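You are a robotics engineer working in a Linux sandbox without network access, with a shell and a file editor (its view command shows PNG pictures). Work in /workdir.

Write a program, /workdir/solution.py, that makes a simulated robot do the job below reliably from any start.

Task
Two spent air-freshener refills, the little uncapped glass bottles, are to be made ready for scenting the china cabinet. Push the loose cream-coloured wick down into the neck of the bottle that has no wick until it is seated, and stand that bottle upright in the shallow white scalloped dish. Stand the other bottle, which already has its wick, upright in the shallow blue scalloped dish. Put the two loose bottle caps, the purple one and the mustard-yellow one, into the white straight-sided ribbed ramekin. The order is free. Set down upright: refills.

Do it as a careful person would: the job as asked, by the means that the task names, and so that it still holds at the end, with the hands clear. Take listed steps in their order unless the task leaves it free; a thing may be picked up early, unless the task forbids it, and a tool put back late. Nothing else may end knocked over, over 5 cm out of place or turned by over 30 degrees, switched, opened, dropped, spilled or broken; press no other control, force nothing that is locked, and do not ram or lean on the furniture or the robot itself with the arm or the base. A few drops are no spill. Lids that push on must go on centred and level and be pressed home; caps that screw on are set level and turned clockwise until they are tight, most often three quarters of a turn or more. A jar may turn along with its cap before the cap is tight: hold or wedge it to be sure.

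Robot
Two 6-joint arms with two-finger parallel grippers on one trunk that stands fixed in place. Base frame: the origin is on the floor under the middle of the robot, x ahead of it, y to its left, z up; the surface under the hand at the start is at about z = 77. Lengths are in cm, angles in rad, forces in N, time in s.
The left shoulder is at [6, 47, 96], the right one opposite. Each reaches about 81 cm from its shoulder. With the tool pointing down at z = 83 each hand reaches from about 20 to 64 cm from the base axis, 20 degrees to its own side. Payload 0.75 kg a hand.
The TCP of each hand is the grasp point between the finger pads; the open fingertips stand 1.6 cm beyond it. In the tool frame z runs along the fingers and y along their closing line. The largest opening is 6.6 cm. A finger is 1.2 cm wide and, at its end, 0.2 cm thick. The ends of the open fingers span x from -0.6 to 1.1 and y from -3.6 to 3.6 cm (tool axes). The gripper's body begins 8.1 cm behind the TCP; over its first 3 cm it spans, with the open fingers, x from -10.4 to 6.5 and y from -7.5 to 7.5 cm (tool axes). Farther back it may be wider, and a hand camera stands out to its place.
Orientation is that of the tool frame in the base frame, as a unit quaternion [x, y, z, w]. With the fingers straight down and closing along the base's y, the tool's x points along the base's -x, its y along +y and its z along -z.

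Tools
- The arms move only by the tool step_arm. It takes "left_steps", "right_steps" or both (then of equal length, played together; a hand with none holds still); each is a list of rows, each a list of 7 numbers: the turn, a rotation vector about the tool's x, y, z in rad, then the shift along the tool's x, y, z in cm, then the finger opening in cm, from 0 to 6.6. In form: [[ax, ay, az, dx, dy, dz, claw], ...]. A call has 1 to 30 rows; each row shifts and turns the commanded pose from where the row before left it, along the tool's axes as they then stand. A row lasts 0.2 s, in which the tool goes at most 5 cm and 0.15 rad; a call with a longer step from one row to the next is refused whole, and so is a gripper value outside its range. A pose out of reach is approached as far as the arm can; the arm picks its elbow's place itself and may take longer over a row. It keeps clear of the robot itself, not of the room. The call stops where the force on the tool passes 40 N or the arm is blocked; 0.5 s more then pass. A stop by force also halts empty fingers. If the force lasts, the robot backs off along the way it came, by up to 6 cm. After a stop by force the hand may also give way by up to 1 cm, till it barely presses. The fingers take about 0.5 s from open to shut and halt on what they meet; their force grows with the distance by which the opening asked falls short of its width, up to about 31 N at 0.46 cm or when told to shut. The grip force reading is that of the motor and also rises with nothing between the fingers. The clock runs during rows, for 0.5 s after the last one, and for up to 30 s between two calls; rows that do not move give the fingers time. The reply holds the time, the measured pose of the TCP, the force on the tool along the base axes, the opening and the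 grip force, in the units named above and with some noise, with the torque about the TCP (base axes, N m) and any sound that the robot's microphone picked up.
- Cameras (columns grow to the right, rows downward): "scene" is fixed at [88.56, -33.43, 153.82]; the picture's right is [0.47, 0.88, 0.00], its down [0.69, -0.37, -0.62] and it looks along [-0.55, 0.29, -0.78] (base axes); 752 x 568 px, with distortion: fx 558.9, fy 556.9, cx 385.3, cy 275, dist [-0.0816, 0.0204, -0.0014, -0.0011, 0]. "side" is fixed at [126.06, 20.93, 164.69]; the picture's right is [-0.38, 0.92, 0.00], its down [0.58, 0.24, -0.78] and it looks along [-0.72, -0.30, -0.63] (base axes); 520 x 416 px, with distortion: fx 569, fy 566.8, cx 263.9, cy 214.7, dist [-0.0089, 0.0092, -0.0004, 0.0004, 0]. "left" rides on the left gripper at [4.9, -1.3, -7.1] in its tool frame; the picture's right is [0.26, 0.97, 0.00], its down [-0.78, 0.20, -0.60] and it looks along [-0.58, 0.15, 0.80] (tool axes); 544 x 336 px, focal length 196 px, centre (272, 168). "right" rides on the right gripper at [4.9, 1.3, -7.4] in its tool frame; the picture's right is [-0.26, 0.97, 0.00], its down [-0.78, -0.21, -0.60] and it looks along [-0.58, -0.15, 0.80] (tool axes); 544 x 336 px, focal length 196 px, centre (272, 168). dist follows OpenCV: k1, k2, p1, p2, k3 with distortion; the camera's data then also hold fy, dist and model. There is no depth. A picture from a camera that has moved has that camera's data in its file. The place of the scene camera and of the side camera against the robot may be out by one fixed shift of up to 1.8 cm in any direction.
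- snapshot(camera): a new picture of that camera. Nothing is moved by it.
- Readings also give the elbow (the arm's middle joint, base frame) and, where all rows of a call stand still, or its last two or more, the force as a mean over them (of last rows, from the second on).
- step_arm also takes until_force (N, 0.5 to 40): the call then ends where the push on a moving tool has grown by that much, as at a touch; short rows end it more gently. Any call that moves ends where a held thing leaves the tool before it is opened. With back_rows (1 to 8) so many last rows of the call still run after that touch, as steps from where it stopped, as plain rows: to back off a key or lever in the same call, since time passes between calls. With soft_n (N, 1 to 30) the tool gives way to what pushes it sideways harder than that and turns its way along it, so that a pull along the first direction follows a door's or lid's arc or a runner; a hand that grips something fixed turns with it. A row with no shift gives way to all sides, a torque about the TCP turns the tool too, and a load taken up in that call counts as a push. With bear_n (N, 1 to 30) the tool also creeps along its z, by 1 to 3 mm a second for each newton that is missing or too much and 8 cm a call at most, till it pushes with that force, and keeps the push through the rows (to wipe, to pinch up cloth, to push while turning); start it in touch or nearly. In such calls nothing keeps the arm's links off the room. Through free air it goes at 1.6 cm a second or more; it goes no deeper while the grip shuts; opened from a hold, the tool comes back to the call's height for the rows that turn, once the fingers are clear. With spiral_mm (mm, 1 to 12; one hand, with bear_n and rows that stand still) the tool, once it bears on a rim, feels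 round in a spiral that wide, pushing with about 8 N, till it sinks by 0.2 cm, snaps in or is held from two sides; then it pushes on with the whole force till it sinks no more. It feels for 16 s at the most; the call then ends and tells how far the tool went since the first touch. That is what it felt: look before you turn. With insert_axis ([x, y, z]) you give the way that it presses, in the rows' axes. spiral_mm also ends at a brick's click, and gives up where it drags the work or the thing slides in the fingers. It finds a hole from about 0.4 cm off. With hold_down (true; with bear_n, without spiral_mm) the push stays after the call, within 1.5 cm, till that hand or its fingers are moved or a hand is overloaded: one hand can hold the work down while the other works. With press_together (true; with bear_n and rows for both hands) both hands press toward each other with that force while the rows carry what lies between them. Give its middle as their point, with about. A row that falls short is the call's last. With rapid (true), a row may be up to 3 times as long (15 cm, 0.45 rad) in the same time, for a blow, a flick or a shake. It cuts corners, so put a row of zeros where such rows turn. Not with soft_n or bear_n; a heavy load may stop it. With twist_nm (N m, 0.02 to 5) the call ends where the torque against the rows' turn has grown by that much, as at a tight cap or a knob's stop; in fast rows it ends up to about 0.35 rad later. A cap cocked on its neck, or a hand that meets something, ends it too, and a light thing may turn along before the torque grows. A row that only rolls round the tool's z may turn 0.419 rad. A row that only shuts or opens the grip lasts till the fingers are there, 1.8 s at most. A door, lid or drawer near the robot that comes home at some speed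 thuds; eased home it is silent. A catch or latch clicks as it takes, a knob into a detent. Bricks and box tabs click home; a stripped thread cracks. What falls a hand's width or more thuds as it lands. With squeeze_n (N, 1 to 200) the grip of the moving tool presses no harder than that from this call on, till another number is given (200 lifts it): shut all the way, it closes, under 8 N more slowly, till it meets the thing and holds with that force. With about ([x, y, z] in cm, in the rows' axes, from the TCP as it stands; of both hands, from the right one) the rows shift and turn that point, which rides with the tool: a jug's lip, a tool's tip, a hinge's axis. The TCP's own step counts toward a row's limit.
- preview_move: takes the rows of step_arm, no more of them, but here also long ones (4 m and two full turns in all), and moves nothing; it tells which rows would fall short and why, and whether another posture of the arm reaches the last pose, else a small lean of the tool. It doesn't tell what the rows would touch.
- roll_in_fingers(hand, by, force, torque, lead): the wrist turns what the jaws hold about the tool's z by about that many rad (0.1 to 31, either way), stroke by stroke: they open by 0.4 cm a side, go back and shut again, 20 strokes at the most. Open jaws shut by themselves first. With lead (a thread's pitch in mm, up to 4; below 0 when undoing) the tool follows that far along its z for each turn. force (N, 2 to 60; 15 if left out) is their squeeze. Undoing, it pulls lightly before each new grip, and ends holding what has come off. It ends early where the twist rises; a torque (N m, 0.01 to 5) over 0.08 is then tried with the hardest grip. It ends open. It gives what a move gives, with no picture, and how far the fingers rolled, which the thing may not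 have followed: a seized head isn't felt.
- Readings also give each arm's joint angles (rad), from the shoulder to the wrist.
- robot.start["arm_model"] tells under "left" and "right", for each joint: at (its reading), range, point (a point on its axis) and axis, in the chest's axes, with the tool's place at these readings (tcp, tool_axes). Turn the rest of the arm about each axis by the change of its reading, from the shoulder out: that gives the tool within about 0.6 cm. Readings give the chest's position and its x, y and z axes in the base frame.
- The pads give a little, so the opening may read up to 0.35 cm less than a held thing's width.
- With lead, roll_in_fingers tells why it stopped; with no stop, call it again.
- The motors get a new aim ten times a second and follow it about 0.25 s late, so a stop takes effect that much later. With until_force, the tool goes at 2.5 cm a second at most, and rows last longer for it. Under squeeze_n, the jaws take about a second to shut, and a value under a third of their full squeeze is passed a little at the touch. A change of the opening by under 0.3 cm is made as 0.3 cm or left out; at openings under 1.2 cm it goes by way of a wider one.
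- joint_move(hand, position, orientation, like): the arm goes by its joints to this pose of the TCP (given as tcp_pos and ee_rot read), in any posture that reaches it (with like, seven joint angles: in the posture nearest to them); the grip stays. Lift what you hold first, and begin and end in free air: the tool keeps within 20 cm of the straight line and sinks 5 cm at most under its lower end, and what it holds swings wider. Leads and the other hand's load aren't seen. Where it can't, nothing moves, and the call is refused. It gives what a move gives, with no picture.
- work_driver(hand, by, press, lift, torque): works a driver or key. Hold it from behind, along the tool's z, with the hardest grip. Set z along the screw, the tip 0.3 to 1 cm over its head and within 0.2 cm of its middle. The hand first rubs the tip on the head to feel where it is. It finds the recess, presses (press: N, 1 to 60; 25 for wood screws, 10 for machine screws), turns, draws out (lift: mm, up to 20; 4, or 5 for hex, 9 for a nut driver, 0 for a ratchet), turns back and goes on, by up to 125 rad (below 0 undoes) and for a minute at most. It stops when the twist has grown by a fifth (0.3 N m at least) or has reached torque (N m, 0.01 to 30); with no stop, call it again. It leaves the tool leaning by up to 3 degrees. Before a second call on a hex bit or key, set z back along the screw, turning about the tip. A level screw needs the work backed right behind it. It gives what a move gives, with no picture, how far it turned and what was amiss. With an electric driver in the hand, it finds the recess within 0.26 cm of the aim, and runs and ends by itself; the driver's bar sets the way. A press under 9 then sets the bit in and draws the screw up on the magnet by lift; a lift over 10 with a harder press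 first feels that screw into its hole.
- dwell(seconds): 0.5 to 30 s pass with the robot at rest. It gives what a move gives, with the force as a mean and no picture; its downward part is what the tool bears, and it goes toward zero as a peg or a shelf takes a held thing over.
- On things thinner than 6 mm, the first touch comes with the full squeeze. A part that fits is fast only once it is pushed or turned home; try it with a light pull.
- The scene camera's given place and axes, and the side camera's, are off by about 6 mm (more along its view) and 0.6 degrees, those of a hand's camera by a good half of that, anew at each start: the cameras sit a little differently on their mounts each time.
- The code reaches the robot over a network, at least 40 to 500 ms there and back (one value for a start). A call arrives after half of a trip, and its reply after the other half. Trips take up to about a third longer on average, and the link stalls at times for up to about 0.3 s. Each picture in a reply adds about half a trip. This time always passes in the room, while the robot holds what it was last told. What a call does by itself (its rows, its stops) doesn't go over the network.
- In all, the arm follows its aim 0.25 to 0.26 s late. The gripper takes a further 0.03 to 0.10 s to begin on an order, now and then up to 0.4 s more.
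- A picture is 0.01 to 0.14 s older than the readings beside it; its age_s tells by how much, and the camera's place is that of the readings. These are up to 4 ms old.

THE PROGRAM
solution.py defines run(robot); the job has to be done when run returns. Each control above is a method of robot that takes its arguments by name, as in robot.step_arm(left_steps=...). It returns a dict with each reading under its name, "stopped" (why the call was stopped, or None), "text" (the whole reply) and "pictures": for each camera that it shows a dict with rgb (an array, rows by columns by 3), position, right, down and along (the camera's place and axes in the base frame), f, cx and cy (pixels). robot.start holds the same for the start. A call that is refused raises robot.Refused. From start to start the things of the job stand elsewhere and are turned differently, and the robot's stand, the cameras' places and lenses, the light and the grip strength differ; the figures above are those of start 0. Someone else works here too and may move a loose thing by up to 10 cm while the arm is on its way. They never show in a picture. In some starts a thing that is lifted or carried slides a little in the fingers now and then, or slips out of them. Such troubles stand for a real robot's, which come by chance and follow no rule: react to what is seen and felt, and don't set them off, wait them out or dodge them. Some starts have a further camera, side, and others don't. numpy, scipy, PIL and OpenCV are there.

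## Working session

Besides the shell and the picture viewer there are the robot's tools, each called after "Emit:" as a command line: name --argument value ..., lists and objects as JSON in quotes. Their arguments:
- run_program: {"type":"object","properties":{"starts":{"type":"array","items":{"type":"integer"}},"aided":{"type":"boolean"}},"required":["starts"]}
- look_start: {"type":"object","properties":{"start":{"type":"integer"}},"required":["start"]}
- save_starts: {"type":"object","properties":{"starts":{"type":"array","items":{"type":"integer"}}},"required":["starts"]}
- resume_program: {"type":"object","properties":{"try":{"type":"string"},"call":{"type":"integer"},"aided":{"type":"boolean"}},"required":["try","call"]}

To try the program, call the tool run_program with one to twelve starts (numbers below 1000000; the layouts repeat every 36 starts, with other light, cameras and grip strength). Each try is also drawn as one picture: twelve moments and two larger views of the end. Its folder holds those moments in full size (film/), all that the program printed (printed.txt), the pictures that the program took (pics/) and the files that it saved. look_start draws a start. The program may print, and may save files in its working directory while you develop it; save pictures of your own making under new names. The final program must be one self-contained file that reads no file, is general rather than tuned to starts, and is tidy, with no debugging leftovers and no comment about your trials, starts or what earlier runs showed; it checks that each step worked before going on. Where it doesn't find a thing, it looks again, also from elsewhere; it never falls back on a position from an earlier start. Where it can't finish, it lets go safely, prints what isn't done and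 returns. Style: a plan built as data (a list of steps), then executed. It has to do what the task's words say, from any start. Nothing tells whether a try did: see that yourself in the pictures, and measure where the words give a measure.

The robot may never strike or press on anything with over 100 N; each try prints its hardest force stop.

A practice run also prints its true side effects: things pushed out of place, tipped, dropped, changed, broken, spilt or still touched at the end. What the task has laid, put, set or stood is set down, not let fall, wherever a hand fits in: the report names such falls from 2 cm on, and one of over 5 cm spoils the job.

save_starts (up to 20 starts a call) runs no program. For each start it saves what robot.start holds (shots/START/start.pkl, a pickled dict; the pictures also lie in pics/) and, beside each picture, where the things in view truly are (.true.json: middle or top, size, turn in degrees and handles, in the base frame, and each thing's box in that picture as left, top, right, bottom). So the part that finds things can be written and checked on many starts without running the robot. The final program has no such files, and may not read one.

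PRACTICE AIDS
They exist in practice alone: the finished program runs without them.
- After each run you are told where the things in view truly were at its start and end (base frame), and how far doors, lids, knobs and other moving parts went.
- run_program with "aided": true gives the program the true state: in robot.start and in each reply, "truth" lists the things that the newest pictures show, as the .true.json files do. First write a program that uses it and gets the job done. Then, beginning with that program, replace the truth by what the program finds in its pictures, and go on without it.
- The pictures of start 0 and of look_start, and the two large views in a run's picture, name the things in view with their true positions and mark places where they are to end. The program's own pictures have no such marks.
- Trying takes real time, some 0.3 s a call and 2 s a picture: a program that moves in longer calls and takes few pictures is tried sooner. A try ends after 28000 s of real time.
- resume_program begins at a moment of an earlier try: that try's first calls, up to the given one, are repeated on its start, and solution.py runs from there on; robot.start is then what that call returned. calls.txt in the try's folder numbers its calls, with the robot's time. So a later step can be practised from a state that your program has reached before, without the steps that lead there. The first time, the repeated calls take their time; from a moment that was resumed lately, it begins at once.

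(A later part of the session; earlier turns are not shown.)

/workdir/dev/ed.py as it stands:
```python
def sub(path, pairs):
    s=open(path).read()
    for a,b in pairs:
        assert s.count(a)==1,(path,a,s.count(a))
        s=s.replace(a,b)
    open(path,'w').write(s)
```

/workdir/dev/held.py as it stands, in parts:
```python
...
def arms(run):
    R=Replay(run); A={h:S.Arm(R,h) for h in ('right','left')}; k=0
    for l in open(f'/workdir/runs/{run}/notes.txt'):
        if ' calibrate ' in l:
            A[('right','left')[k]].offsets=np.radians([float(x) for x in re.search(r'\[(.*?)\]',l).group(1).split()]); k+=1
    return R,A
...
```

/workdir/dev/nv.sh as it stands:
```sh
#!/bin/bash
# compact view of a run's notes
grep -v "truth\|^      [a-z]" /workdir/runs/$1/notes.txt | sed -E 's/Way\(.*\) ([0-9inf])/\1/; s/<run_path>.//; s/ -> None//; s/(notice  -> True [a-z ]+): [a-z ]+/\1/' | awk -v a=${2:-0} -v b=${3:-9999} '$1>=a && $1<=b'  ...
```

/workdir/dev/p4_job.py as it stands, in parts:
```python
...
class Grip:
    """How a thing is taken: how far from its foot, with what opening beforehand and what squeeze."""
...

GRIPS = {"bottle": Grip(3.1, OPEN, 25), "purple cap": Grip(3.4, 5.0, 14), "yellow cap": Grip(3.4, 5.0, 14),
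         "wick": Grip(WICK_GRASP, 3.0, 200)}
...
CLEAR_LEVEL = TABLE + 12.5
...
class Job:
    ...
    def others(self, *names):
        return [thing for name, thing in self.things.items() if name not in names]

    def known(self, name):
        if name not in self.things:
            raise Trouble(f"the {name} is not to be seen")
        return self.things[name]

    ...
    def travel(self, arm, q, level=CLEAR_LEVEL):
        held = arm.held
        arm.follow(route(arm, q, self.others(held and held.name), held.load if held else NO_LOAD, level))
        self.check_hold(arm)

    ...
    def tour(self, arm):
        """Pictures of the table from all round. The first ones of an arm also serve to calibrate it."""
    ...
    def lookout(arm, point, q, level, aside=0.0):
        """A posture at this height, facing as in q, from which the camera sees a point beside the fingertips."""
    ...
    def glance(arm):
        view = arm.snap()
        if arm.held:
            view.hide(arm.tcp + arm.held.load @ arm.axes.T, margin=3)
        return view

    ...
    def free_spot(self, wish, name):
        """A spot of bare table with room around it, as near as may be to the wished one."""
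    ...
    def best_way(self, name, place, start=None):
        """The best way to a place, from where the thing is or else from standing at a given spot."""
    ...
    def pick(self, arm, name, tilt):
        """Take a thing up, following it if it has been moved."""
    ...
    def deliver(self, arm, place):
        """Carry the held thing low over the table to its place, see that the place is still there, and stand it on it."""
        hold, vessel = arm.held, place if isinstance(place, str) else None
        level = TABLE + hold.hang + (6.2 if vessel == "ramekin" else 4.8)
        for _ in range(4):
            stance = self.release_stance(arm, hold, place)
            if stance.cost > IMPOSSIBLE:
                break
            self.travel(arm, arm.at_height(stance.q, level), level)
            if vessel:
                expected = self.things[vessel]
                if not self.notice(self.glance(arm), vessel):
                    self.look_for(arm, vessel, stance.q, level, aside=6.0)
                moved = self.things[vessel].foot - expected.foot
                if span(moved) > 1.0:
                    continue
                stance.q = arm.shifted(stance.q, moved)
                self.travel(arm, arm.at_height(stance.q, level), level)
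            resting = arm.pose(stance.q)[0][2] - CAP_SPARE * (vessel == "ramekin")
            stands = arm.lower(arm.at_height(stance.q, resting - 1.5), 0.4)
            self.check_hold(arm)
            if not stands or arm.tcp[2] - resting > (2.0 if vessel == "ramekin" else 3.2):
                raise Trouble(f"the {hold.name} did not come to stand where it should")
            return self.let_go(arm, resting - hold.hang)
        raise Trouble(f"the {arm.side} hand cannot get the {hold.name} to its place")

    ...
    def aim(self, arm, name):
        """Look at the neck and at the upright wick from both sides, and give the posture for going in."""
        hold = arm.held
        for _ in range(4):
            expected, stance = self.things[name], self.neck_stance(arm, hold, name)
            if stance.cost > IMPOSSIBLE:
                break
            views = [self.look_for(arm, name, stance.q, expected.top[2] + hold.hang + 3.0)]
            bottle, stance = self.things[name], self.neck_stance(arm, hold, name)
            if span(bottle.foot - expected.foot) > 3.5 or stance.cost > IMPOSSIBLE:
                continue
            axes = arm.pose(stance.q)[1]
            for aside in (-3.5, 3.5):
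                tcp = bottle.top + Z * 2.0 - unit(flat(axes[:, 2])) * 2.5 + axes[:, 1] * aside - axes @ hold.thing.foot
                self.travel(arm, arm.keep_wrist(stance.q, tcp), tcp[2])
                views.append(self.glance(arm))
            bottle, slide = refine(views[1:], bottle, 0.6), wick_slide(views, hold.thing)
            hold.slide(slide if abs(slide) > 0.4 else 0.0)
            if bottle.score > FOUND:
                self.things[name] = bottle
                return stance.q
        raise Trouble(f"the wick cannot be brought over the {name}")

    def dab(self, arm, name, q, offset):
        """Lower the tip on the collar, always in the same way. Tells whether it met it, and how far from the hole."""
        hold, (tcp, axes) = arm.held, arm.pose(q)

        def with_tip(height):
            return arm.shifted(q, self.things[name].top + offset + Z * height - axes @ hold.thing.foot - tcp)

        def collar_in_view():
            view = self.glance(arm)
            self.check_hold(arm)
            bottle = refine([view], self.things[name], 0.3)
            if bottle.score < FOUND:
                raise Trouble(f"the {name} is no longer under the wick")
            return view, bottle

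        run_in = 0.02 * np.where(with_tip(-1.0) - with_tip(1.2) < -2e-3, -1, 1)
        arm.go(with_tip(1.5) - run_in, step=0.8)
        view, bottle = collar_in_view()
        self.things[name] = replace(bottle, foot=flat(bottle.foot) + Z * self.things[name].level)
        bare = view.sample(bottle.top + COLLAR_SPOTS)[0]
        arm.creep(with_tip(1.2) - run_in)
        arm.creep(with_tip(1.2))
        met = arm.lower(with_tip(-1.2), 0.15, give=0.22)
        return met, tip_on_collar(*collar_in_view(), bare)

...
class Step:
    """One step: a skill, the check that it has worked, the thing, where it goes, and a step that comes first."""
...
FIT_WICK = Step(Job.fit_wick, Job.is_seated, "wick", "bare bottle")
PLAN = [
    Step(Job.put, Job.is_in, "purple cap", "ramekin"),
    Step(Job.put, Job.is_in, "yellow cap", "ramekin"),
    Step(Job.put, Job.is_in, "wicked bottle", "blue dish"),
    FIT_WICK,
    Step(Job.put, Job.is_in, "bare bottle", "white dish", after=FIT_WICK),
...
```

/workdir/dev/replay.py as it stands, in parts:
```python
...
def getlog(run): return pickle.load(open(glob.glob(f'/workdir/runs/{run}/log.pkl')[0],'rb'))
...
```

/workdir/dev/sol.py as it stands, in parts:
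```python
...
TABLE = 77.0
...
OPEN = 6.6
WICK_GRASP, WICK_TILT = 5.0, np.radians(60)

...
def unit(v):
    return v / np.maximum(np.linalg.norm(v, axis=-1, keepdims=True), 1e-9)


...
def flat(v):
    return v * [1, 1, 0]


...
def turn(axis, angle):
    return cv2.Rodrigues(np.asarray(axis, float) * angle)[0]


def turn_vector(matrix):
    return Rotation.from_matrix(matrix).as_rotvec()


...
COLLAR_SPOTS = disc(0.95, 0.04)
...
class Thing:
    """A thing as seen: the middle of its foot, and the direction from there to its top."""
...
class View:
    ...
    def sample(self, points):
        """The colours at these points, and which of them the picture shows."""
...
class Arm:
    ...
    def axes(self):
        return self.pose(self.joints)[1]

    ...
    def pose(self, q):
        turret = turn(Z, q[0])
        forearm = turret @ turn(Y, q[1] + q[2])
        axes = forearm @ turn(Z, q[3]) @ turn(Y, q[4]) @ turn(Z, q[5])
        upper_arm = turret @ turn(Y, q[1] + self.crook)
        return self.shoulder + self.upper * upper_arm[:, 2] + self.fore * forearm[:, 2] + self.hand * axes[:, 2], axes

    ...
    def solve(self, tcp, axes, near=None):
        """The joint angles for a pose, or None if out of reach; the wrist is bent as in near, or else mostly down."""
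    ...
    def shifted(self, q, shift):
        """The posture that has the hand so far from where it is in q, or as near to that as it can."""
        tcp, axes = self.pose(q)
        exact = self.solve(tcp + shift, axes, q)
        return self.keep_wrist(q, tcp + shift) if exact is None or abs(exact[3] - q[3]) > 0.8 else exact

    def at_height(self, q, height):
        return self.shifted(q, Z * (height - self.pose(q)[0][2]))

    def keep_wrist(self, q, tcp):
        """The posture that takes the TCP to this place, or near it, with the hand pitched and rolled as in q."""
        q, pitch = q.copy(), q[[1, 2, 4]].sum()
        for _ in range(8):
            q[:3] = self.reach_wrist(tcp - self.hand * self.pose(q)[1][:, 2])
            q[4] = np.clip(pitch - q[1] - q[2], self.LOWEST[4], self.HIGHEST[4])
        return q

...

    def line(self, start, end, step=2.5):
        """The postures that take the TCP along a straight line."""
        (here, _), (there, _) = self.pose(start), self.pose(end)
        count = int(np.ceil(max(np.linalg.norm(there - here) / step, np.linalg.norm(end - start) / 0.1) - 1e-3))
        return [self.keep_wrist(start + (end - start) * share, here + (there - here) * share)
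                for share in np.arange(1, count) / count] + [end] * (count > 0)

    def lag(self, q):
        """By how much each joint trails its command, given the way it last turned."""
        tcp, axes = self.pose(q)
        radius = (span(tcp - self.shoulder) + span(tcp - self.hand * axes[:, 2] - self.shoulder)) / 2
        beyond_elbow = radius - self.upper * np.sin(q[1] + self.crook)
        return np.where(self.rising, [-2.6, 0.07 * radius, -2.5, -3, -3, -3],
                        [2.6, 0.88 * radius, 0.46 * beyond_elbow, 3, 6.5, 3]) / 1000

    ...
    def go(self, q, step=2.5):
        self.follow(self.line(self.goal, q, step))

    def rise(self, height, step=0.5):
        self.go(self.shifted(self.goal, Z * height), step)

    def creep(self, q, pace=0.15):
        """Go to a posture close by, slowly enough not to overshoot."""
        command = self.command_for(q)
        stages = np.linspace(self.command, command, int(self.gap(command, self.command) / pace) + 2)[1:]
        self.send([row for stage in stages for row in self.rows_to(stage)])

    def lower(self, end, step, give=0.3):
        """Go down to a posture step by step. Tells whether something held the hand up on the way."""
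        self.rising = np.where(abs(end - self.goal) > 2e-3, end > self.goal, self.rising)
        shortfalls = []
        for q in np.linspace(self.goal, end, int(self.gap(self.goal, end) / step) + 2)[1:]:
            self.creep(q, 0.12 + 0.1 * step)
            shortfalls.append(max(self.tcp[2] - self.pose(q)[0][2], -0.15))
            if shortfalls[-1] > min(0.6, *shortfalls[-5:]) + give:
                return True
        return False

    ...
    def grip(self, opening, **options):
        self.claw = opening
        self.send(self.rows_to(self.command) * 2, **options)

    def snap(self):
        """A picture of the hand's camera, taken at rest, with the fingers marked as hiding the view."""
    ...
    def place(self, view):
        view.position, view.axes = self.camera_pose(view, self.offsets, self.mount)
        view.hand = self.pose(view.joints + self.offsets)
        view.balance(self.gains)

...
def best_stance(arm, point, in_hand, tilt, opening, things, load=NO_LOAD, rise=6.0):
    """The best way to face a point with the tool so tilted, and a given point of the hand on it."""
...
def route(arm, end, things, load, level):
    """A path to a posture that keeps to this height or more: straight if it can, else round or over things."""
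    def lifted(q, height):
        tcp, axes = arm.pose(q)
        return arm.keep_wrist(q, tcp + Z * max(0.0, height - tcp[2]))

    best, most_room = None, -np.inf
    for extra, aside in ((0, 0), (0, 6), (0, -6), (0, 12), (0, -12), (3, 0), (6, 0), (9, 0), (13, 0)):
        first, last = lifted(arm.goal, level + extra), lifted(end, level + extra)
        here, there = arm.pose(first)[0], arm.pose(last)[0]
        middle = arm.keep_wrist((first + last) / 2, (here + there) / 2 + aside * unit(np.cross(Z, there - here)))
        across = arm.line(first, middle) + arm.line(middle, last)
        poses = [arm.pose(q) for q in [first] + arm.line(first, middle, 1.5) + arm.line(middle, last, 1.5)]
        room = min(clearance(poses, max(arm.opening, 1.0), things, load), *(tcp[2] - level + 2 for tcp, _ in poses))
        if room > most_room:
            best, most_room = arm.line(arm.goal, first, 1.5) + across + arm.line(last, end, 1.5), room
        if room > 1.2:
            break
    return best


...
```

View /workdir/view/c.png

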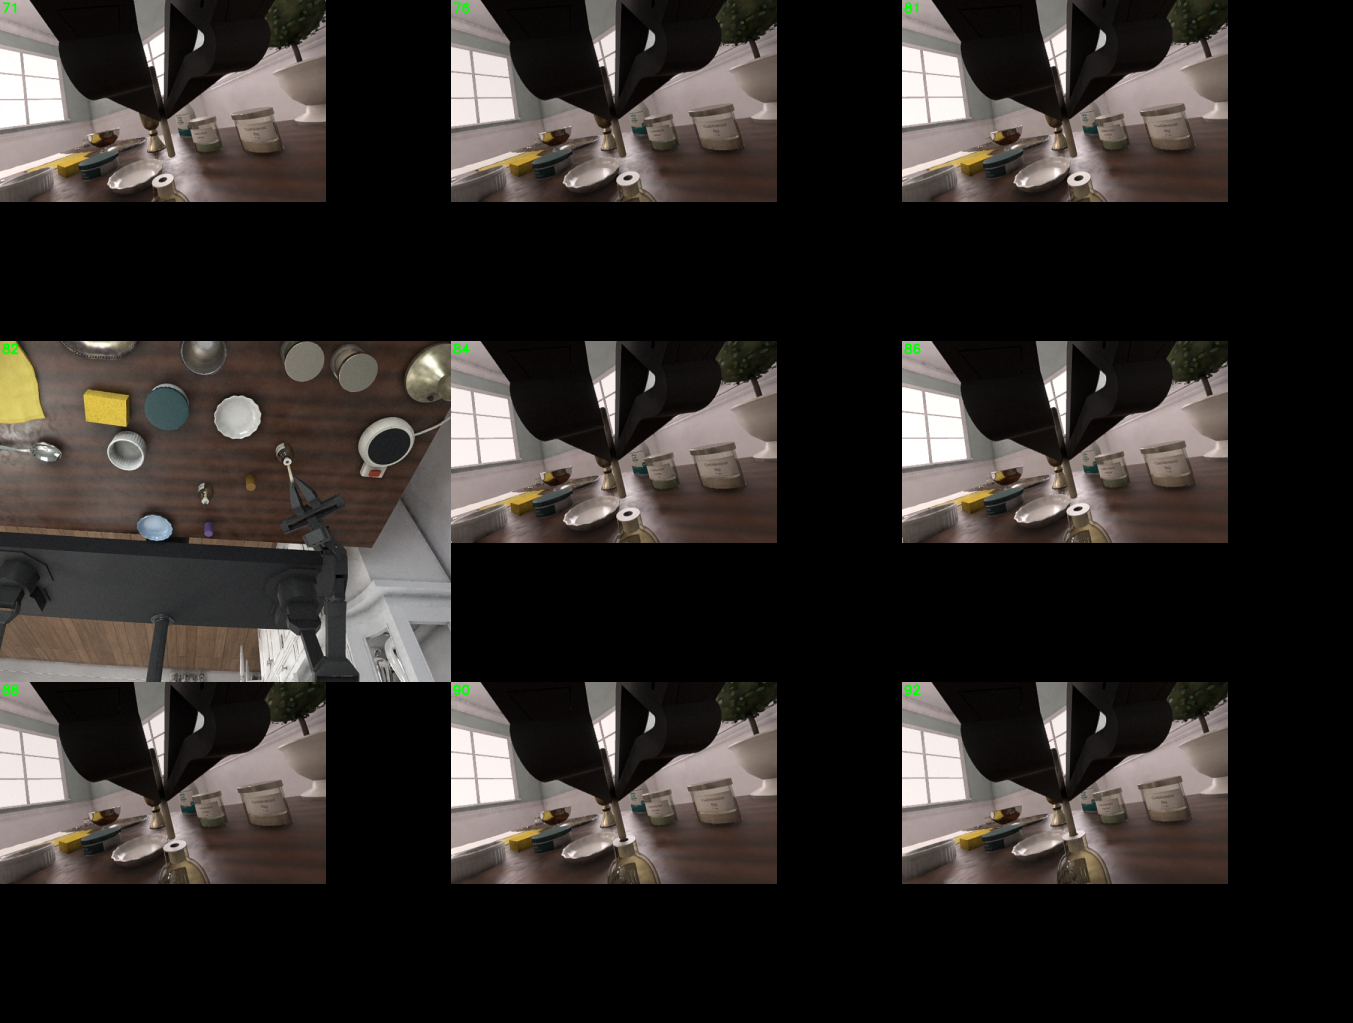

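```bash
cd /workdir/dev; sed -n '636,720p' ../runs/008_start1/solution.py | cut -c1-200
```

```text
    arm = arms['right']; views = []
    for x, y, z, *angles in VANTAGE:
        arm.hop(arm.command_for(posture(arm, (x, y, z), *angles))); arm.rest()
        views.append(arm.snap())
    arm.calibrate(views)
    T=robot.truth
    W={n:Thing(k,flat(np.array(T[n]['centre']))+Z*TABLE,Z,proud=2.4*(n=='lavender refill bottle')) for n,k in NAMES.items()}
    f=open('notes.txt','w')
    def note(tag,pic=True):
        if pic: arm.snap()
        w=T['vanilla wick'];b=T['vanilla refill bottle']
        print(len(robot.log),tag,'err',arm.tcp-arm.pose(arm.goal)[0],'z %.2f'%arm.tcp[2],'F',arm.force,'op',arm.opening,'wick',w['centre'],w['yaw'],w['tilt'],w['foot_top_z'],'bottle',b['centre'],b['ti
    th=np.radians(60);L=4.6
    c=np.array(T['vanilla wick']['centre']);c[2]=77.35;d=-Y
    R=hand_axes(d,-Z,th);p=c+d*(4-L)-R[:,2]*1.55
    print('clear',clearance([(p,R)],2.5,W.values()),file=f)
    arm.grip(2.5)
    arm.go(arm.solve(p+Z*10-d*4,R));note('look')
    arm.go(arm.solve(p+Z*4,R));arm.rest();note('look2')
    arm.go(arm.solve(p+Z*1.2,R),1.0);arm.settle();note('low')
    for i in range(8):
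        arm.shift(-Z*0.3);note('down',False)
        if arm.tcp[2]-arm.pose(arm.goal)[0][2]>0.3: break
    note('touch')
    arm.grip(0.0);note('shut')
    arm.shift(Z*3);note('lift')
    arm.shift(Z*10,2);note('high')
    tip=np.array([0,0,1.55])+L*np.array([np.sin(th),0,np.cos(th)])
    top=W['vanilla refill bottle'].top;best=[]
    for swing in np.arange(-1.2,1.3,0.15):
        R=hand_axes(-Z,heading(bearing(top-arm.shoulder)+swing),th);p=top-R@tip
        q=arm.solve(p,R)
        if q is None: continue
        qs=[arm.solve(p+Z*h,R,q) for h in(-3.5,4)]
        if any(a is None for a in qs): continue
        room=clearance([(p-Z*3.5,R)],2.5,[t for n,t in W.items() if n!='vanilla refill bottle'])
        best.append((max(map(strain,qs))+0.5*swing**2+max(0,2-room)**2,swing,room,q,p,R))
    _,swing,room,q,p,R=min(best,key=lambda b:b[0]);print('swing',swing,room,q,file=f)
    fa=flat(R[:,2])/span(R[:,2])
    arm.go(arm.solve(p+Z*5-fa*8,R,q));arm.rest();note('far')
    arm.go(arm.solve(p+Z*2-fa*3,R,q),1.0);arm.rest();note('near')
    arm.go(arm.solve(p+Z*2,R,q),1.0);arm.rest();note('over')
    arm.rest(3);note('creep',False)
    arm.shift(-Z*1.0,0.5);arm.settle(0.05);note('over1')
    for i in range(2):
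        w=T['vanilla wick'];e=flat(top-np.array(w['centre']))
        arm.shift(e);arm.settle(0.04);note('align')
    robot.snapshot(camera='scene')
    for i in range(12):
        arm.shift(-Z*0.4,0.4);note('in',i<5 or i%2==0)
        if arm.tcp[2]-arm.pose(arm.goal)[0][2]>0.9 or (arm.tcp+arm.axes@tip)[2]<top[2]-3.4: break
    note('end')
    arm.grip(2.5);note('open')
    arm.shift(-fa*4+Z*3);arm.rest();note('back')
    robot.snapshot(camera='scene')


# ---- development only: record every call
import pickle as _pickle, traceback as _tb
np.set_printoptions(suppress=True, precision=2, linewidth=200)
class _Rec:
    def __init__(s, robot):
        s._r = robot; s.start = robot.start; s.Refused = robot.Refused; s.log = []; s.truth = {}
        s._t(robot.start)
    def _t(s, r):
        for t in r.get('truth') or []: s.truth[t['name']] = t
    def __getattr__(s, n):
        def f(**kw):
            try: r = getattr(s._r, n)(**kw)
            except s._r.Refused as e:
                s.log.append((n, kw, str(e))); raise
            s.log.append((n, kw, r)); s._t(r); return r
        return f
_run = run
def run(robot):
    r = _Rec(robot)
    try: _run(r)
    except Exception: print(_tb.format_exc()[-900:])
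    finally:
        if type(robot).__name__ != 'Replay': _pickle.dump((r.start, r.log), open('log.pkl', 'wb'))
```

```bash
cd /workdir/dev; python - <<'E'
from ed import sub
sub('p1_vision.py',[('WICK_GRASP, WICK_TILT = 5.0,','WICK_GRASP, WICK_TILT = 4.0,')])
sub('p2_arm.py',[
('''    def line(self, start, end, step=2.5):
        """The postures that take the TCP along a straight line."""
        (here, _), (there, _) = self.pose(start), self.pose(end)
        count = int(np.ceil(max(np.linalg.norm(there - here) / step, np.linalg.norm(end - start) / 0.1) - 1e-3))
        return [self.keep_wrist(start + (end - start) * share, here + (there - here) * share)
                for share in np.arange(1, count) / count] + [end] * (count > 0)
''','''    def line(self, start, end, step=2.5, bow=0.0):
        """The postures along a line, straight or bowed sideways. The hand turns evenly unless the wrist forbids it."""
        (here, old), (there, new) = self.pose(start), self.pose(end)
        length = np.linalg.norm(there - here) + abs(bow)
        count = int(np.ceil(max(length / step, np.linalg.norm(end - start) / 0.1) - 1e-3))
        rough, exact = [], []
        for share in np.arange(1, count) / count:
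            tcp = here + (there - here) * share + bow * np.sin(np.pi * share) * unit(np.cross(Z, there - here))
            rough.append(self.keep_wrist(start + (end - start) * share, tcp))
            exact.append(self.solve(tcp, turn(turn_vector(new @ old.T), share) @ old, rough[-1]))
        smooth = all(q is not None and q[4] * np.sign(start[4]) > 0.27 for q in exact) \\
            and abs(np.diff([start, *exact, end], axis=0)).max() < 0.3
        return (exact if smooth else rough) + [end] * (count > 0)
'''),
('[-2.6, 0.07 * radius, -2.5','[-2.6, max(0.27 * radius - 7.4, 2), -2.5'),
('''    def lower(self, end, step, give=0.3):
''','''    def lower(self, end, step, give=0.0):
'''),
('min(0.6, *shortfalls[-5:]) + give:','min(0.6, *shortfalls[-5:]) + max(give, 0.16 + 0.4 * step):'),
])
sub('p3_plan.py',[
('''        tcp, axes = arm.pose(q)
        return arm.keep_wrist(q, tcp + Z * max(0.0, height - tcp[2]))
''','''        return arm.at_height(q, height) if height > arm.pose(q)[0][2] else q
'''),
('''        here, there = arm.pose(first)[0], arm.pose(last)[0]
        middle = arm.keep_wrist((first + last) / 2, (here + there) / 2 + aside * unit(np.cross(Z, there - here)))
        across = arm.line(first, middle) + arm.line(middle, last)
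        poses = [arm.pose(q) for q in [first] + arm.line(first, middle, 1.5) + arm.line(middle, last, 1.5)]
''','''        across = arm.line(first, last, 2.0, aside)
        poses = [arm.pose(q) for q in [first] + across]
'''),
])
sub('p4_job.py',[
('Grip(3.1, OPEN, 25)','Grip(2.6, OPEN, 25)'),
('''        level = TABLE + hold.hang + (6.2 if vessel == "ramekin" else 4.8)
''','''        level = (self.known(vessel).level if vessel else place[2]) + hold.hang + (6.2 if vessel == "ramekin" else 4.8)
'''),
('bottle.top + Z * 2.0 - unit(flat(axes[:, 2])) * 2.5 +','bottle.top + Z * 1.6 - unit(flat(axes[:, 2])) * 3.0 +'),
('''                self.travel(arm, arm.keep_wrist(stance.q, tcp), tcp[2])
''','''                self.travel(arm, arm.shifted(stance.q, tcp - arm.pose(stance.q)[0]), tcp[2])
'''),
('''        arm.go(with_tip(1.5) - run_in, step=0.8)
        view, bottle = collar_in_view()
        self.things[name] = replace(bottle, foot=flat(bottle.foot) + Z * self.things[name].level)
        bare = view.sample(bottle.top + COLLAR_SPOTS)[0]
        arm.creep(with_tip(1.2) - run_in)
        arm.creep(with_tip(1.2))
        met = arm.lower(with_tip(-1.2), 0.15, give=0.22)
''','''        arm.go(with_tip(1.3) - run_in, step=0.8)
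        arm.creep(with_tip(1.3))
        view, bottle = collar_in_view()
        bare = view.sample(bottle.top + COLLAR_SPOTS)[0]
        met = arm.lower(with_tip(-1.2), 0.15)
'''),
('with_tip(-1.0) - with_tip(1.2) <','with_tip(-1.2) - with_tip(1.3) <'),
])
E
cat p1_vision.py p2_arm.py p3_plan.py p4_job.py > sol.py; cat > exp_lay.py <<'E'


# ---- development only: wick first, then lay the bottles down for pictures
def _lay(job, name, goal):
    arm = job.arms[0]; way = job.best_way(name, job.things[name].foot)
    job.pick(arm, name, 0.15)
    spot = job.free_spot(np.array([48., -30, 77]) if name == 'bare bottle' else np.array([40., -12, 77]), name)
    hold = arm.held; st = best_stance(arm, spot + Z * 2.4, 0 * Z, 0.9, 5.0, job.others(name))
    job.travel(arm, arm.at_height(st.q, 86), 86); job.glance(arm)
    arm.lower(arm.shifted(st.q, -1.5 * Z), 0.4); arm.held = None; arm.grip(OPEN); arm.rise(8.0, 1.0)
    job.things[name] = Thing('bottle', spot, Z); job.laid = getattr(job, 'laid', []) + [name]
    for lv, a in ((CLEAR_LEVEL, 0), (CLEAR_LEVEL + 9, 7)):
        job.travel(arm, job.lookout(arm, spot + 2 * Z, st.q, lv, a)); arm.snap()
    if len(job.laid) == 2:
        job.tour(arm); raise _Abort
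_laid = lambda job, name, goal: name in getattr(job, 'laid', [])
PLAN[:] = [FIT_WICK, Step(_lay, _laid, 'wicked bottle', ''), Step(_lay, _laid, 'bare bottle', '')]
E
./build.sh p1_vision.py p2_arm.py p3_plan.py p4_job.py rec.py exp_lay.py; python t9.py 010_start2 | tail -3
```

```text
1607 ../solution.py
   the wicked bottle into the blue dish 0.85 right 0.15 0.1s [ 0.96  0.84  1.14 -0.    1.02  0.  ]
   wick 0.00 neck 0.28 [-0.27  0.32  2.42  1.64  0.96 -2.67] r 37
   the bare bottle into the white dish 1.69 right 0.35 0.1s [ 0.59  0.92  1.01 -0.    0.86  0.  ]
```

Emit:
run_program --starts '[1,9,33,11,5]' --aided true

```text
start 1: the program ran to its end; ended at 252 s after 141 calls; force stops 0; side effects: none; picture: runs/013_start1/film.png
truly, at the start (base frame, cm): vanilla refill bottle middle [55.1, -33.1, 80.0], turned -179.0 degrees; white scent dish middle [63.4, -20.2, 78.0], turned -74.0 degrees; lavender refill bottle middle [41.0, -14.0, 80.0], turned 180.0 degrees; blue scent dish middle [25.4, 0.9, 78.0], turned -109.0 degrees; lavender refill cap middle [26.6, -15.6, 79.0], turned -134.0 degrees; ramekin middle [52.9, 6.2, 79.3], turned -88.0 degrees; vanilla refill cap middle [45.2, -25.8, 79.0], turned 161.0 degrees; lavender wick middle [41.0, -14.0, 81.5], turned 180.0 degrees; vanilla wick middle [34.0, -20.0, 77.3], turned 180.0 degrees; polish lid middle [65.0, -4.0, 80.3], turned -90.0 degrees; polishing sponge middle [63.5, 10.0, 78.6]; warmer switch middle [51.5, -58.1, 79.3], turned to -12.0 degrees (shut -12.0, open 12.0); silver polish tub middle [65.0, -4.0, 78.8], turned -90.0 degrees; serving spoon middle [51.0, 37.0, 78.1], turned -92.0 degrees; candle warmer middle [58.2, -58.0, 78.7], turned 180.0 degrees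; buffet lamp middle [74.6, -61.9, 113.0], turned 180.0 degrees
truly, at the end (base frame, cm): vanilla refill bottle middle [55.1, -33.1, 80.0], turned -179.0 degrees; white scent dish middle [63.4, -20.2, 78.0], turned -74.0 degrees; lavender refill bottle middle [41.0, -14.0, 80.0], turned 180.0 degrees; blue scent dish middle [25.4, 0.9, 78.0], turned -109.0 degrees; lavender refill cap middle [26.6, -15.6, 79.0], turned -134.0 degrees; ramekin middle [52.9, 6.2, 79.3], turned -88.0 degrees; vanilla refill cap middle [45.2, -25.8, 79.0], turned 161.0 degrees; lavender wick middle [41.0, -14.0, 81.5], turned 180.0 degrees; vanilla wick middle [34.0, -20.0, 77.3], turned 180.0 degrees; polish lid middle [65.0, -4.0, 80.3], turned -90.0 degrees; silver polish tub middle [65.0, -4.0, 78.8], turned -90.0 degrees; serving spoon middle [51.0, 37.0, 78.1], turned -92.0 degrees; polishing sponge middle [63.5, 10.0, 78.6]; warmer switch middle [51.5, -58.1, 79.3], turned to -12.0 degrees (shut -12.0, open 12.0)
truly, parts that move: warmer switch turns from -12 (shut) to 12 (open) degrees: -12 at the start, -12 to -12 on the way, -12 at the end; lamp button slides from 0 (shut) to 4 (open) mm: -0 at the start, -0 to -0 on the way, -0 at the end
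Trouble: the fingertips did not meet the table beside the wick.
Trouble: the fingertips did not meet the table beside the wick.
aborted

start 9: the program ran to its end; ended at 254 s after 139 calls; force stops 0; side effects: none; picture: runs/013_start9/film.png
truly, at the start (base frame, cm): vanilla refill bottle middle [46.4, -29.3, 80.0], turned 156.0 degrees; white scent dish middle [71.2, -18.7, 78.0], turned -18.0 degrees; lavender refill bottle middle [46.0, -14.0, 80.0], turned -180.0 degrees; blue scent dish middle [41.2, 11.9, 78.0], turned -144.0 degrees; lavender refill cap middle [30.8, -5.6, 79.0], turned 152.0 degrees; ramekin middle [58.0, 0.5, 79.3], turned -174.0 degrees; vanilla refill cap middle [59.9, -37.8, 79.0], turned 172.0 degrees; lavender wick middle [46.0, -14.0, 81.5], turned -180.0 degrees; vanilla wick middle [39.0, -20.0, 77.3], turned -180.0 degrees; warmer switch middle [56.5, -58.1, 79.3], turned to -12.0 degrees (shut -12.0, open 12.0); polishing sponge middle [68.5, 10.0, 78.6]; serving spoon middle [56.0, 37.0, 78.1], turned -92.0 degrees; candle warmer middle [63.2, -58.0, 78.7], turned 180.0 degrees; polish lid middle [70.0, -4.0, 80.3], turned -90.0 degrees; silver polish tub middle [70.0, -4.0, 78.8], turned -90.0 degrees
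truly, at the end (base frame, cm): vanilla refill bottle middle [46.4, -29.3, 80.0], turned 156.0 degrees; white scent dish middle [71.2, -18.7, 78.0], turned -18.0 degrees; lavender refill bottle middle [46.0, -14.0, 80.0], turned 179.0 degrees; blue scent dish middle [41.2, 11.9, 78.0], turned -144.0 degrees; lavender refill cap middle [30.8, -5.6, 79.0], turned 152.0 degrees; ramekin middle [58.0, 0.5, 79.3], turned -174.0 degrees; vanilla refill cap middle [59.9, -37.8, 79.0], turned 172.0 degrees; lavender wick middle [46.0, -14.0, 81.5], turned 179.0 degrees; vanilla wick middle [39.0, -20.0, 77.3], turned -180.0 degrees; polish lid middle [70.0, -4.0, 80.3], turned -90.0 degrees; silver polish tub middle [70.0, -4.0, 78.8], turned -90.0 degrees; serving spoon middle [56.0, 37.0, 78.1], turned -92.0 degrees; polishing sponge middle [68.5, 10.0, 78.6]; warmer switch middle [56.5, -58.1, 79.3], turned to -12.0 degrees (shut -12.0, open 12.0)
truly, parts that move: warmer switch turns from -12 (shut) to 12 (open) degrees: -12 at the start, -12 to -12 on the way, -12 at the end
Trouble: the fingertips did not meet the table beside the wick.
Trouble: the fingertips did not meet the table beside the wick.
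aborted

start 33: the program ran to its end; ended at 738 s after 454 calls; force stops 0; side effects: refill tipped; refill tipped; picture: runs/013_start33/film.png
truly, at the start (base frame, cm): vanilla refill bottle middle [60.4, -37.6, 80.0], turned 139.0 degrees; white scent dish middle [60.5, -18.8, 78.0], turned -153.0 degrees; lavender refill bottle middle [46.0, -14.0, 80.0], turned 180.0 degrees; blue scent dish middle [38.0, 3.0, 78.0], turned 161.0 degrees; lavender refill cap middle [31.4, -8.1, 79.0], turned 74.0 degrees; ramekin middle [53.2, 12.1, 79.3], turned 88.0 degrees; vanilla refill cap middle [67.2, -33.0, 79.0], turned -84.0 degrees; lavender wick middle [46.0, -14.0, 81.5], turned 180.0 degrees; vanilla wick middle [39.0, -20.0, 77.3], turned 180.0 degrees; warmer switch middle [56.5, -58.1, 79.3], turned to -12.0 degrees (shut -12.0, open 12.0); polish lid middle [70.0, -4.0, 80.3], turned -90.0 degrees; polishing sponge middle [68.5, 10.0, 78.6]; candle warmer middle [63.2, -58.0, 78.7], turned 180.0 degrees; silver polish tub middle [70.0, -4.0, 78.8], turned -90.0 degrees; serving spoon middle [56.0, 37.0, 78.1], turned -92.0 degrees
truly, at the end (base frame, cm): vanilla refill bottle middle [46.9, -32.1, 78.9], turned 143.0 degrees; white scent dish middle [60.5, -18.8, 78.0], turned -153.0 degrees; lavender refill bottle middle [39.1, -14.9, 78.9], turned 135.0 degrees; blue scent dish middle [38.0, 3.0, 78.0], turned 161.0 degrees; lavender refill cap middle [31.4, -8.1, 79.0], turned 74.0 degrees; ramekin middle [53.2, 12.1, 79.3], turned 88.0 degrees; vanilla refill cap middle [67.2, -33.0, 79.0], turned -84.0 degrees; vanilla wick middle [46.4, -33.3, 78.3], turned 149.0 degrees; lavender wick middle [39.1, -16.2, 78.5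], turned 135.0 degrees; warmer switch middle [56.5, -58.1, 79.3], turned to -12.0 degrees (shut -12.0, open 12.0); candle warmer middle [63.2, -58.0, 78.7], turned 180.0 degrees; cedar candle lid middle [84.0, -31.0, 84.7], turned -95.0 degrees; polish lid middle [70.0, -4.0, 80.3], turned -90.0 degrees; fig candle lid middle [83.0, -42.0, 84.7], turned -95.0 degrees; serving spoon middle [56.0, 37.0, 78.1], turned -92.0 degrees; silver polish tub middle [70.0, -4.0, 78.8], turned -90.0 degrees
truly, parts that move: warmer switch turns from -12 (shut) to 12 (open) degrees: -12 at the start, -12 to -12 on the way, -12 at the end; lamp button slides from 0 (shut) to 4 (open) mm: -0 at the start, -0 to -0 on the way, -0 at the end
aborted

start 11: the program ran to its end; ended at 253 s after 140 calls; force stops 0; side effects: none; picture: runs/013_start11/film.png
truly, at the start (base frame, cm): vanilla refill bottle middle [50.6, -29.9, 80.0], turned 95.0 degrees; white scent dish middle [74.3, -21.7, 78.0], turned 14.0 degrees; lavender refill bottle middle [51.0, -14.0, 80.0], turned 180.0 degrees; blue scent dish middle [37.7, 6.8, 78.0], turned 126.0 degrees; lavender refill cap middle [36.0, -12.4, 79.0], turned -84.0 degrees; ramekin middle [55.7, 14.8, 79.3], turned 142.0 degrees; vanilla refill cap middle [71.2, -34.9, 79.0], turned 73.0 degrees; lavender wick middle [51.0, -14.0, 81.5], turned 180.0 degrees; vanilla wick middle [44.0, -20.0, 77.3], turned 180.0 degrees
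truly, at the end (base frame, cm): vanilla refill bottle middle [50.6, -29.9, 80.0], turned 95.0 degrees; white scent dish middle [74.3, -21.7, 78.0], turned 14.0 degrees; lavender refill bottle middle [51.0, -14.0, 80.0], turned 179.0 degrees; blue scent dish middle [37.7, 6.8, 78.0], turned 126.0 degrees; lavender refill cap middle [36.0, -12.4, 79.0], turned -84.0 degrees; ramekin middle [55.7, 14.8, 79.3], turned 142.0 degrees; vanilla refill cap middle [71.2, -34.9, 79.0], turned 73.0 degrees; lavender wick middle [51.0, -14.0, 81.5], turned 179.0 degrees; vanilla wick middle [44.0, -20.0, 77.3], turned 180.0 degrees; refill drawer middle [47.4, -17.0, 67.6], slid to 0.0 (shut 0.0, open 28.0); polish lid middle [75.0, -4.0, 80.3], turned -90.0 degrees; silver polish tub middle [75.0, -4.0, 78.8], turned -90.0 degrees; polishing sponge middle [73.5, 10.0, 78.6]; warmer switch middle [61.5, -58.1, 79.3], turned to -12.0 degrees (shut -12.0, open 12.0); serving spoon middle [61.0, 37.0, 78.1], turned -92.0 degrees
truly, parts that move: refill drawer slides from 0 (shut) to 280 (open) mm: 0 at the start, 0 to 0 on the way, 0 at the end; warmer switch turns from -12 (shut) to 12 (open) degrees: -12 at the start, -12 to -12 on the way, -12 at the end
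Trouble: the fingertips did not meet the table beside the wick.
Trouble: the fingertips did not meet the table beside the wick.
aborted

start 5: the program ran to its end; ended at 550 s after 322 calls; force stops 0; side effects: refill tipped; refill tipped; picture: runs/013_start5/film.png
truly, at the start (base frame, cm): vanilla refill bottle middle [31.6, -38.6, 80.0], turned 120.0 degrees; white scent dish middle [63.5, -18.0, 78.0], turned 29.0 degrees; lavender refill bottle middle [41.0, -14.0, 80.0], turned 180.0 degrees; blue scent dish middle [29.6, 12.4, 78.0], turned -118.0 degrees; lavender refill cap middle [22.8, -18.1, 79.0], turned 52.0 degrees; ramekin middle [40.6, -1.4, 79.3], turned -10.0 degrees; vanilla refill cap middle [49.3, -31.7, 79.0], turned 112.0 degrees; serving spoon middle [51.0, 37.0, 78.1], turned -92.0 degrees; warmer switch middle [51.5, -58.1, 79.3], turned to -12.0 degrees (shut -12.0, open 12.0); vanilla wick middle [34.0, -20.0, 77.3], turned 180.0 degrees; lavender wick middle [41.0, -14.0, 81.5], turned 180.0 degrees; yellow polishing cloth middle [68.9, 37.0, 77.3], its own corners [[78.9, 49.1, 77.4], [57.7, 47.3, 77.4], [59.6, 26.0, 77.3], [80.6, 27.8, 77.4]], 100% lying open; white linen napkin middle [63.8, 69.9, 77.1], its own corners [[81.7, 86.9, 77.3], [49.1, 87.3, 77.1], [47.3, 54.7, 77.1], [80.0, 54.3, 77.1]], 100% lying open; candle warmer middle [58.2, -58.0, 78.7], turned 180.0 degrees
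truly, at the end (base frame, cm): vanilla refill bottle middle [42.5, -33.0, 78.9], turned 167.0 degrees; white scent dish middle [63.5, -18.0, 78.0], turned 29.0 degrees; lavender refill bottle middle [39.3, -17.6, 78.9], turned 138.0 degrees; blue scent dish middle [29.6, 12.4, 78.0], turned -118.0 degrees; lavender refill cap middle [22.8, -18.1, 79.0], turned 52.0 degrees; ramekin middle [40.6, -1.4, 79.3], turned -10.0 degrees; vanilla refill cap middle [49.3, -31.7, 79.0], turned 112.0 degrees; vanilla wick middle [42.1, -34.5, 78.4], turned 132.0 degrees; lavender wick middle [39.3, -19.0, 78.5], turned 138.0 degrees; warmer switch middle [51.5, -58.1, 79.3], turned to -12.0 degrees (shut -12.0, open 12.0); candle warmer middle [58.2, -58.0, 78.7], turned 180.0 degrees; cedar candle lid middle [79.0, -31.0, 84.7], turned -95.0 degrees; fig candle lid middle [78.0, -42.0, 84.7], turned -95.0 degrees; serving spoon middle [51.0, 37.0, 78.1], turned -92.0 degrees; cedar jar candle middle [79.0, -31.0, 81.0], turned -95.0 degrees; fig jar candle middle [78.0, -42.0, 81.0], turned -95.0 degrees
truly, parts that move: warmer switch turns from -12 (shut) to 12 (open) degrees: -12 at the start, -12 to -12 on the way, -12 at the end; lamp button slides from 0 (shut) to 4 (open) mm: -0 at the start, -0 to -0 on the way, -0 at the end
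aborted
```

```bash
cd /workdir; for s in 1 9 11; do ./dev/nv.sh 013_start$s 50 9999 220 | head -4; done; for s in 33 5; do echo; ./dev/nv.sh 013_start$s 50 9999 250 | awk '/press_home/{print; exit} {print}'; done
```

```text
53 notice  -> True wick[ 34.   -22.97  77.53][-0.03  1.    0.  ] sc 1.00
65 lower True r 40 left 2.52 xy [ 0.18 -0.03] Fz 8.7 short 6 -3 -2 -3 -10 -7 4 27
65 take TROUBLE the fingertips did not meet the table beside the wick
65 MAKE SAFE Trouble: the fingertips did not meet the table beside the wick
53 notice  -> True wick[ 39.95 -25.01  77.65][0.02 1.   0.  ] sc 0.99
64 lower True r 43 left 2.71 xy [-0.03 -0.12] Fz 8.3 short -2 -1 -4 -10 -12 -4 18
64 take TROUBLE the fingertips did not meet the table beside the wick
64 MAKE SAFE Trouble: the fingertips did not meet the table beside the wick
53 notice  -> True wick[ 43.2  -24.17  77.93][0. 1. 0.] sc 0.99
65 lower True r 47 left 2.55 xy [0.05 0.09] Fz 8.2 short -1 -5 -4 -8 -7 -19 5 30
65 take TROUBLE the fingertips did not meet the table beside the wick
65 MAKE SAFE Trouble: the fingertips did not meet the table beside the wick

53 notice  -> True wick[ 39.34 -24.33  77.72][0. 1. 0.] sc 0.99
69 lower True r 43 left 1.37 xy [-0.1   0.01] Fz 9.2 short -9 3 2 7 9 4 -2 -10 -2 1 5 25
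74 take  wick op 0.48 foot [3.61 0.01 3.61] q [ 0.85  0.75  1.38 -0.34  1.43 -0.61]
77 notice  -> True bare bottle[ 60.7  -37.99  77.28] sc 0.99
83 wick_slide  -> 0.28 
83 aim  -> [-0.09  0.59  1.83  1.71  0.72 -2.28] bottle[ 60.75 -37.83  77.17] sc 1.00
99 lower True r 54 left 0.98 xy [-0.16  0.3 ] Fz 6.6 short 3 -5 -1 4 -0 4 7 -4 5 2 10 24
101 dab  -> True [-0.02  0.37  0.  ] MISS 0.24 0.28 offset 0.00 0.00 model 0.11 0.33 z -0.22 bottle [ 60.75 -37.83  77.17] true wick [60.4, -37.3, 87.1] t1 bottle [60.4, -37.6, 80.0] t0
119 lower True r 54 left 1.20 xy [-0.13  0.43] Fz 7.1 short 26 11 19 24 18 19 19 24 19 31 32 46
121 dab  -> True [0.03 0.2  0.  ] MISS 0.15 0.12 offset -0.19 -0.22 model 0.06 0.18 z -0.01 bottle [ 60.75 -37.83  77.17] true wick [60.4, -37.5, 87.1] t1 bottle [60.4, -37.6, 80.1] t0
130 lower True r 54 left 2.54 xy [-0.18  0.48] Fz 5.6 short 20 32 48
132 dab  -> True [ 1.11  0.77 -0.  ] MISS 1.33 -0.21 offset -0.31 -0.32 model -0.12 0.20 z 1.30 bottle [ 60.75 -37.83  77.17] true wick [60.3, -37.6, 88.4] t1 bottle [60.4, -37.6, 80.0] t0
154 lower False r 53 left 0.29 xy [-0.12  0.63] Fz 6.0 short 31 41 35 31 33 37 36 43 40 24 32 30 34 27 33 31 29
156 dab  -> False [-0.18 -0.06  0.  ] MISS -0.17 0.08 offset -1.38 -0.15 model -1.07 0.44 z -0.94 bottle [ 60.75 -37.83  77.17] true wick [59.5, -38.0, 87.4] t1 bottle [60.4, -37.6, 80.0] t0
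161 lower True r 54 left 3.05 xy [0.04 0.71] Fz 10.5 short 34 39 64 86 111
183 lower False r 54 left 0.55 xy [0.1  0.95] Fz 4.7 short 49 50 52 56 49 49 47 53 58 55 49 51 50 51 51 54 55
185 dab  -> False [0.47 0.7  0.  ] MISS 0.82 0.18 offset -1.24 -0.21 model -0.54 0.44 z -0.70 bottle [ 60.75 -37.83  77.17] true wick [59.8, -37.7, 87.7] t2 bottle [60.4, -37.6, 80.0] t0
187 wick_slide  -> 1.44 
206 lower True r 53 left 1.35 xy [0.16 0.9 ] Fz 7.2 short 53 54 53 56 60 56 62 67 59 64 65 68 77 91
208 dab  -> True [-1.02 -0.82  0.  ] MISS -1.31 0.12 offset -1.90 -0.35 model -1.13 0.21 z 0.15 bottle [ 60.75 -37.83  77.17] true wick [59.6, -38.3, 87.1] t1 bottle [60.4, -37.6, 80.0] t0
228 lower True r 54 left 1.22 xy [0.1 1.2] Fz 6.2 short 71 72 74 72 82 70 70 54 65 62 68 65 79 78 92
230 dab  -> True [-0.26  0.3   0.  ] MISS 0.02 0.39 offset -0.84 -0.45 model 0.07 0.37 z 0.01 bottle [ 60.75 -37.83  77.17] true wick [60.3, -37.3, 87.1] t1 bottle [60.4, -37.6, 80.0] t0
250 lower True r 55 left 1.19 xy [0.2  1.37] Fz 7.4 short 59 59 71 58 66 54 60 56 64 64 62 70 62 76 90
252 dab  -> True [0.13 0.21 0.  ] MISS 0.24 0.06 offset -0.86 -0.76 model 0.26 0.11 z -0.01 bottle [ 60.75 -37.83  77.17] true wick [60.6, -37.4, 87.1] t2 bottle [60.4, -37.6, 80.1] t0
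274 lower False r 55 left 0.43 xy [0.23 1.49] Fz 4.8 short 49 50 49 44 44 43 48 47 52 51 62 39 42 54 33 41 43
276 dab  -> False [-0.02  0.11  0.  ] MISS 0.06 0.09 offset -1.05 -0.81 model 0.11 0.14 z -0.81 bottle [ 60.75 -37.83  77.17] true wick [60.5, -37.4, 86.3] t2 bottle [60.4, -37.6, 80.1] t0
284 lower False r 54 left 0.45 xy [0.21 1.48] Fz 5.7 short 43 41 41 40 44 30 29 45
286 thread  true wick [60.4, -37.7, 81.6] t3 bottle [60.4, -37.6, 80.0] t0
305 lower True r 56 left 1.10 xy [0.41 1.41] Fz 7.8 short 46 54 44 39 39 44 55 59 61 47 53 54 50 48 39 55 80
310 notice  -> True bare bottle[ 60.77 -37.84  77.17] sc 0.83 proud
310 press_home  seated True true wick [60.3, -37.7, 81.4] t2 bottle [60.4, -37.6, 80.0] t0

53 notice  -> True bare bottle[ 32.23 -37.99  76.91] sc 0.98
64 lower False r 28 left 0.05 xy [ 0.09 -0.14] Fz 7.0 short 13 11 14 13 11 12 5
67 take  bare bottle op 3.84 foot [0.33 0.   2.52] q [ 0.33  0.05  2.48  0.    0.47 -0.  ]
82 lower True r 49 left 1.20 xy [ 0.11 -0.26] Fz 12.5 short -10 -16 -21 -10 -10 0 -8 -7 -5 -3 -4 -18 5 42
86 let_go  
90 notice  -> True bare bottle[ 54.64 -37.4   76.95] sc 0.99
94 notice  -> True wick[ 34.33 -23.17  77.35][-0.02  1.    0.  ] sc 0.99
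110 lower True r 40 left 1.42 xy [ 0.2  -0.11] Fz 10.8 short 3 -4 -12 -14 -12 4 -1 3 -12 -12 10 29
115 take  wick op 0.48 foot [ 3.49 -0.22  3.52] q [ 0.93  0.69  1.53 -0.31  1.37 -0.52]
118 notice  -> True bare bottle[ 54.6  -37.47  76.95] sc 0.98
124 wick_slide  -> 0.26 
124 aim  -> [ 0.5   0.48  2.07 -1.81  0.77  2.46] bottle[ 54.53 -37.43  77.08] sc 0.98
139 lower True r 48 left 1.00 xy [-0.2  -0.08] Fz 8.4 short -23 -38 -26 -24 -28 -31 -24 -26 -16 -2 11
141 dab  -> True [-0.02 -0.08  0.  ] MISS 0.01 -0.08 offset 0.00 0.00 model -0.15 -0.14 z -0.20 bottle [ 54.53 -37.43  77.08] true wick [53.9, -38.5, 87.1] t1 bottle [54.0, -38.4, 80.0] t0
152 lower False r 48 left -0.14 xy [-0.28 -0.02] Fz 5.2 short -12 -11 -21 -22 -27 -29 -30 -28 -33 -32 -14
154 thread  true wick [54.0, -38.4, 81.6] t0 bottle [54.0, -38.4, 80.0] t0
170 lower True r 50 left 1.40 xy [-0.01 -0.27] Fz 9.3 short -10 -21 -27 -26 -24 -20 -20 -30 -32 -34 -34 -28 -3 24
175 notice  -> True bare bottle[ 54.5  -37.39  77.08] sc 0.77 proud
175 press_home  seated True true wick [54.0, -38.4, 81.6] t0 bottle [54.0, -38.4, 80.0] t0
```

```bash
cd /workdir/dev; cat > t15.py <<'E'
from held import *
from scipy.spatial.transform import Rotation as Ro
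run,lo,hi=sys.argv[1],int(sys.argv[2]),int(sys.argv[3])
R,A=arms(run); log=R.log; a=A['right']
r=log[lo][2]; assert log[lo][0]!='snapshot'
p=np.array(r['right_tcp_pos']); M=Ro.from_quat(r['right_ee_rot']).as_matrix(); e2=np.zeros(3); e3=np.zeros(3); nrows=0
for i in range(lo+1,hi):
    n,kw,r=log[i]
    if n=='joint_move': print(i,'hop')
    if n=='step_arm':
        for row in kw['right_steps']:
            s=np.array(row[3:6]); p=p+M@s; e2+=M@(s.round(2)-s); e3+=M@(s.round(3)-s); M=M@S.turn(row[:3],1); nrows+=1
    if n=='dwell':
        print(i,nrows,'meas-cmd',np.array(r['right_tcp_pos'])-p,'rot',np.degrees(S.turn_vector(Ro.from_quat(r['right_ee_rot']).as_matrix()@M.T)),'round2',e2,'round3',e3,np.array(r['right_joint angles']))
E
python t15.py 013_start33 86 310; python - <<'E'
import sys; sys.path.insert(0,'/workdir/dev')
from replay import *
st,log=getlog('013_start33'); print(log[110][2]['text'][:900]); print(np.array(log[110][1]['right_steps']).round(4).tolist())
E
```

```text
time: 209.9
left_tcp_pos: [29.5, 47.2, 105.21]
left_ee_rot: [-0.001, 0.998, -0.013, 0.059]
left_ft_force: [0.0, -1.1, 0.5]
left_torque: [0.04, -0.02, 0.03]
left_opening: 6.6
left_grip_force: 0.1
left_joint angles: [-0.033, -0.487, 0.0, 2.066, 0.03, 1.447, -0.035]
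left_elbow: [-2.8, 46.7, 125.3]
right_tcp_pos: [59.5, -38.67, 88.81]
right_ee_rot: [-0.305, 0.81, 0.198, 0.46]
right_ft_force: [-1.1, -1.3, 5.1]
right_torque: [-0.14, 0.0, 0.09]
right_opening: 0.48
right_grip_force: 32.9
right_joint angles: [-0.089, 0.496, 0.0, 1.838, 1.62, 0.714, -2.112]
right_elbow: [25.4, -48.68, 119.52]
right joints allow a turn about the tool's z of: [5.061, -0.873]
chest position: [0.01, 0.0, 96.01]
chest axes: [[1.0, 0.0, 0.0], [0.0, 1.0, 0.0], [0.0, 0.0, 1.0]]
[[-0.0, -0.0, 0.0, 0.0627, -0.0034, 0.0369, 0.0], [-0.0, -0.0, 0.0, 0.0628, -0.0034, 0.0368, 0.0]]Traceback (most recent call last):
  File "/workdir/dev/t15.py", line 5, in <module>
    r=log[lo][2]; assert log[lo][0]!='snapshot'
                         ^^^^^^^^^^^^^^^^^^^^^^
AssertionError
```

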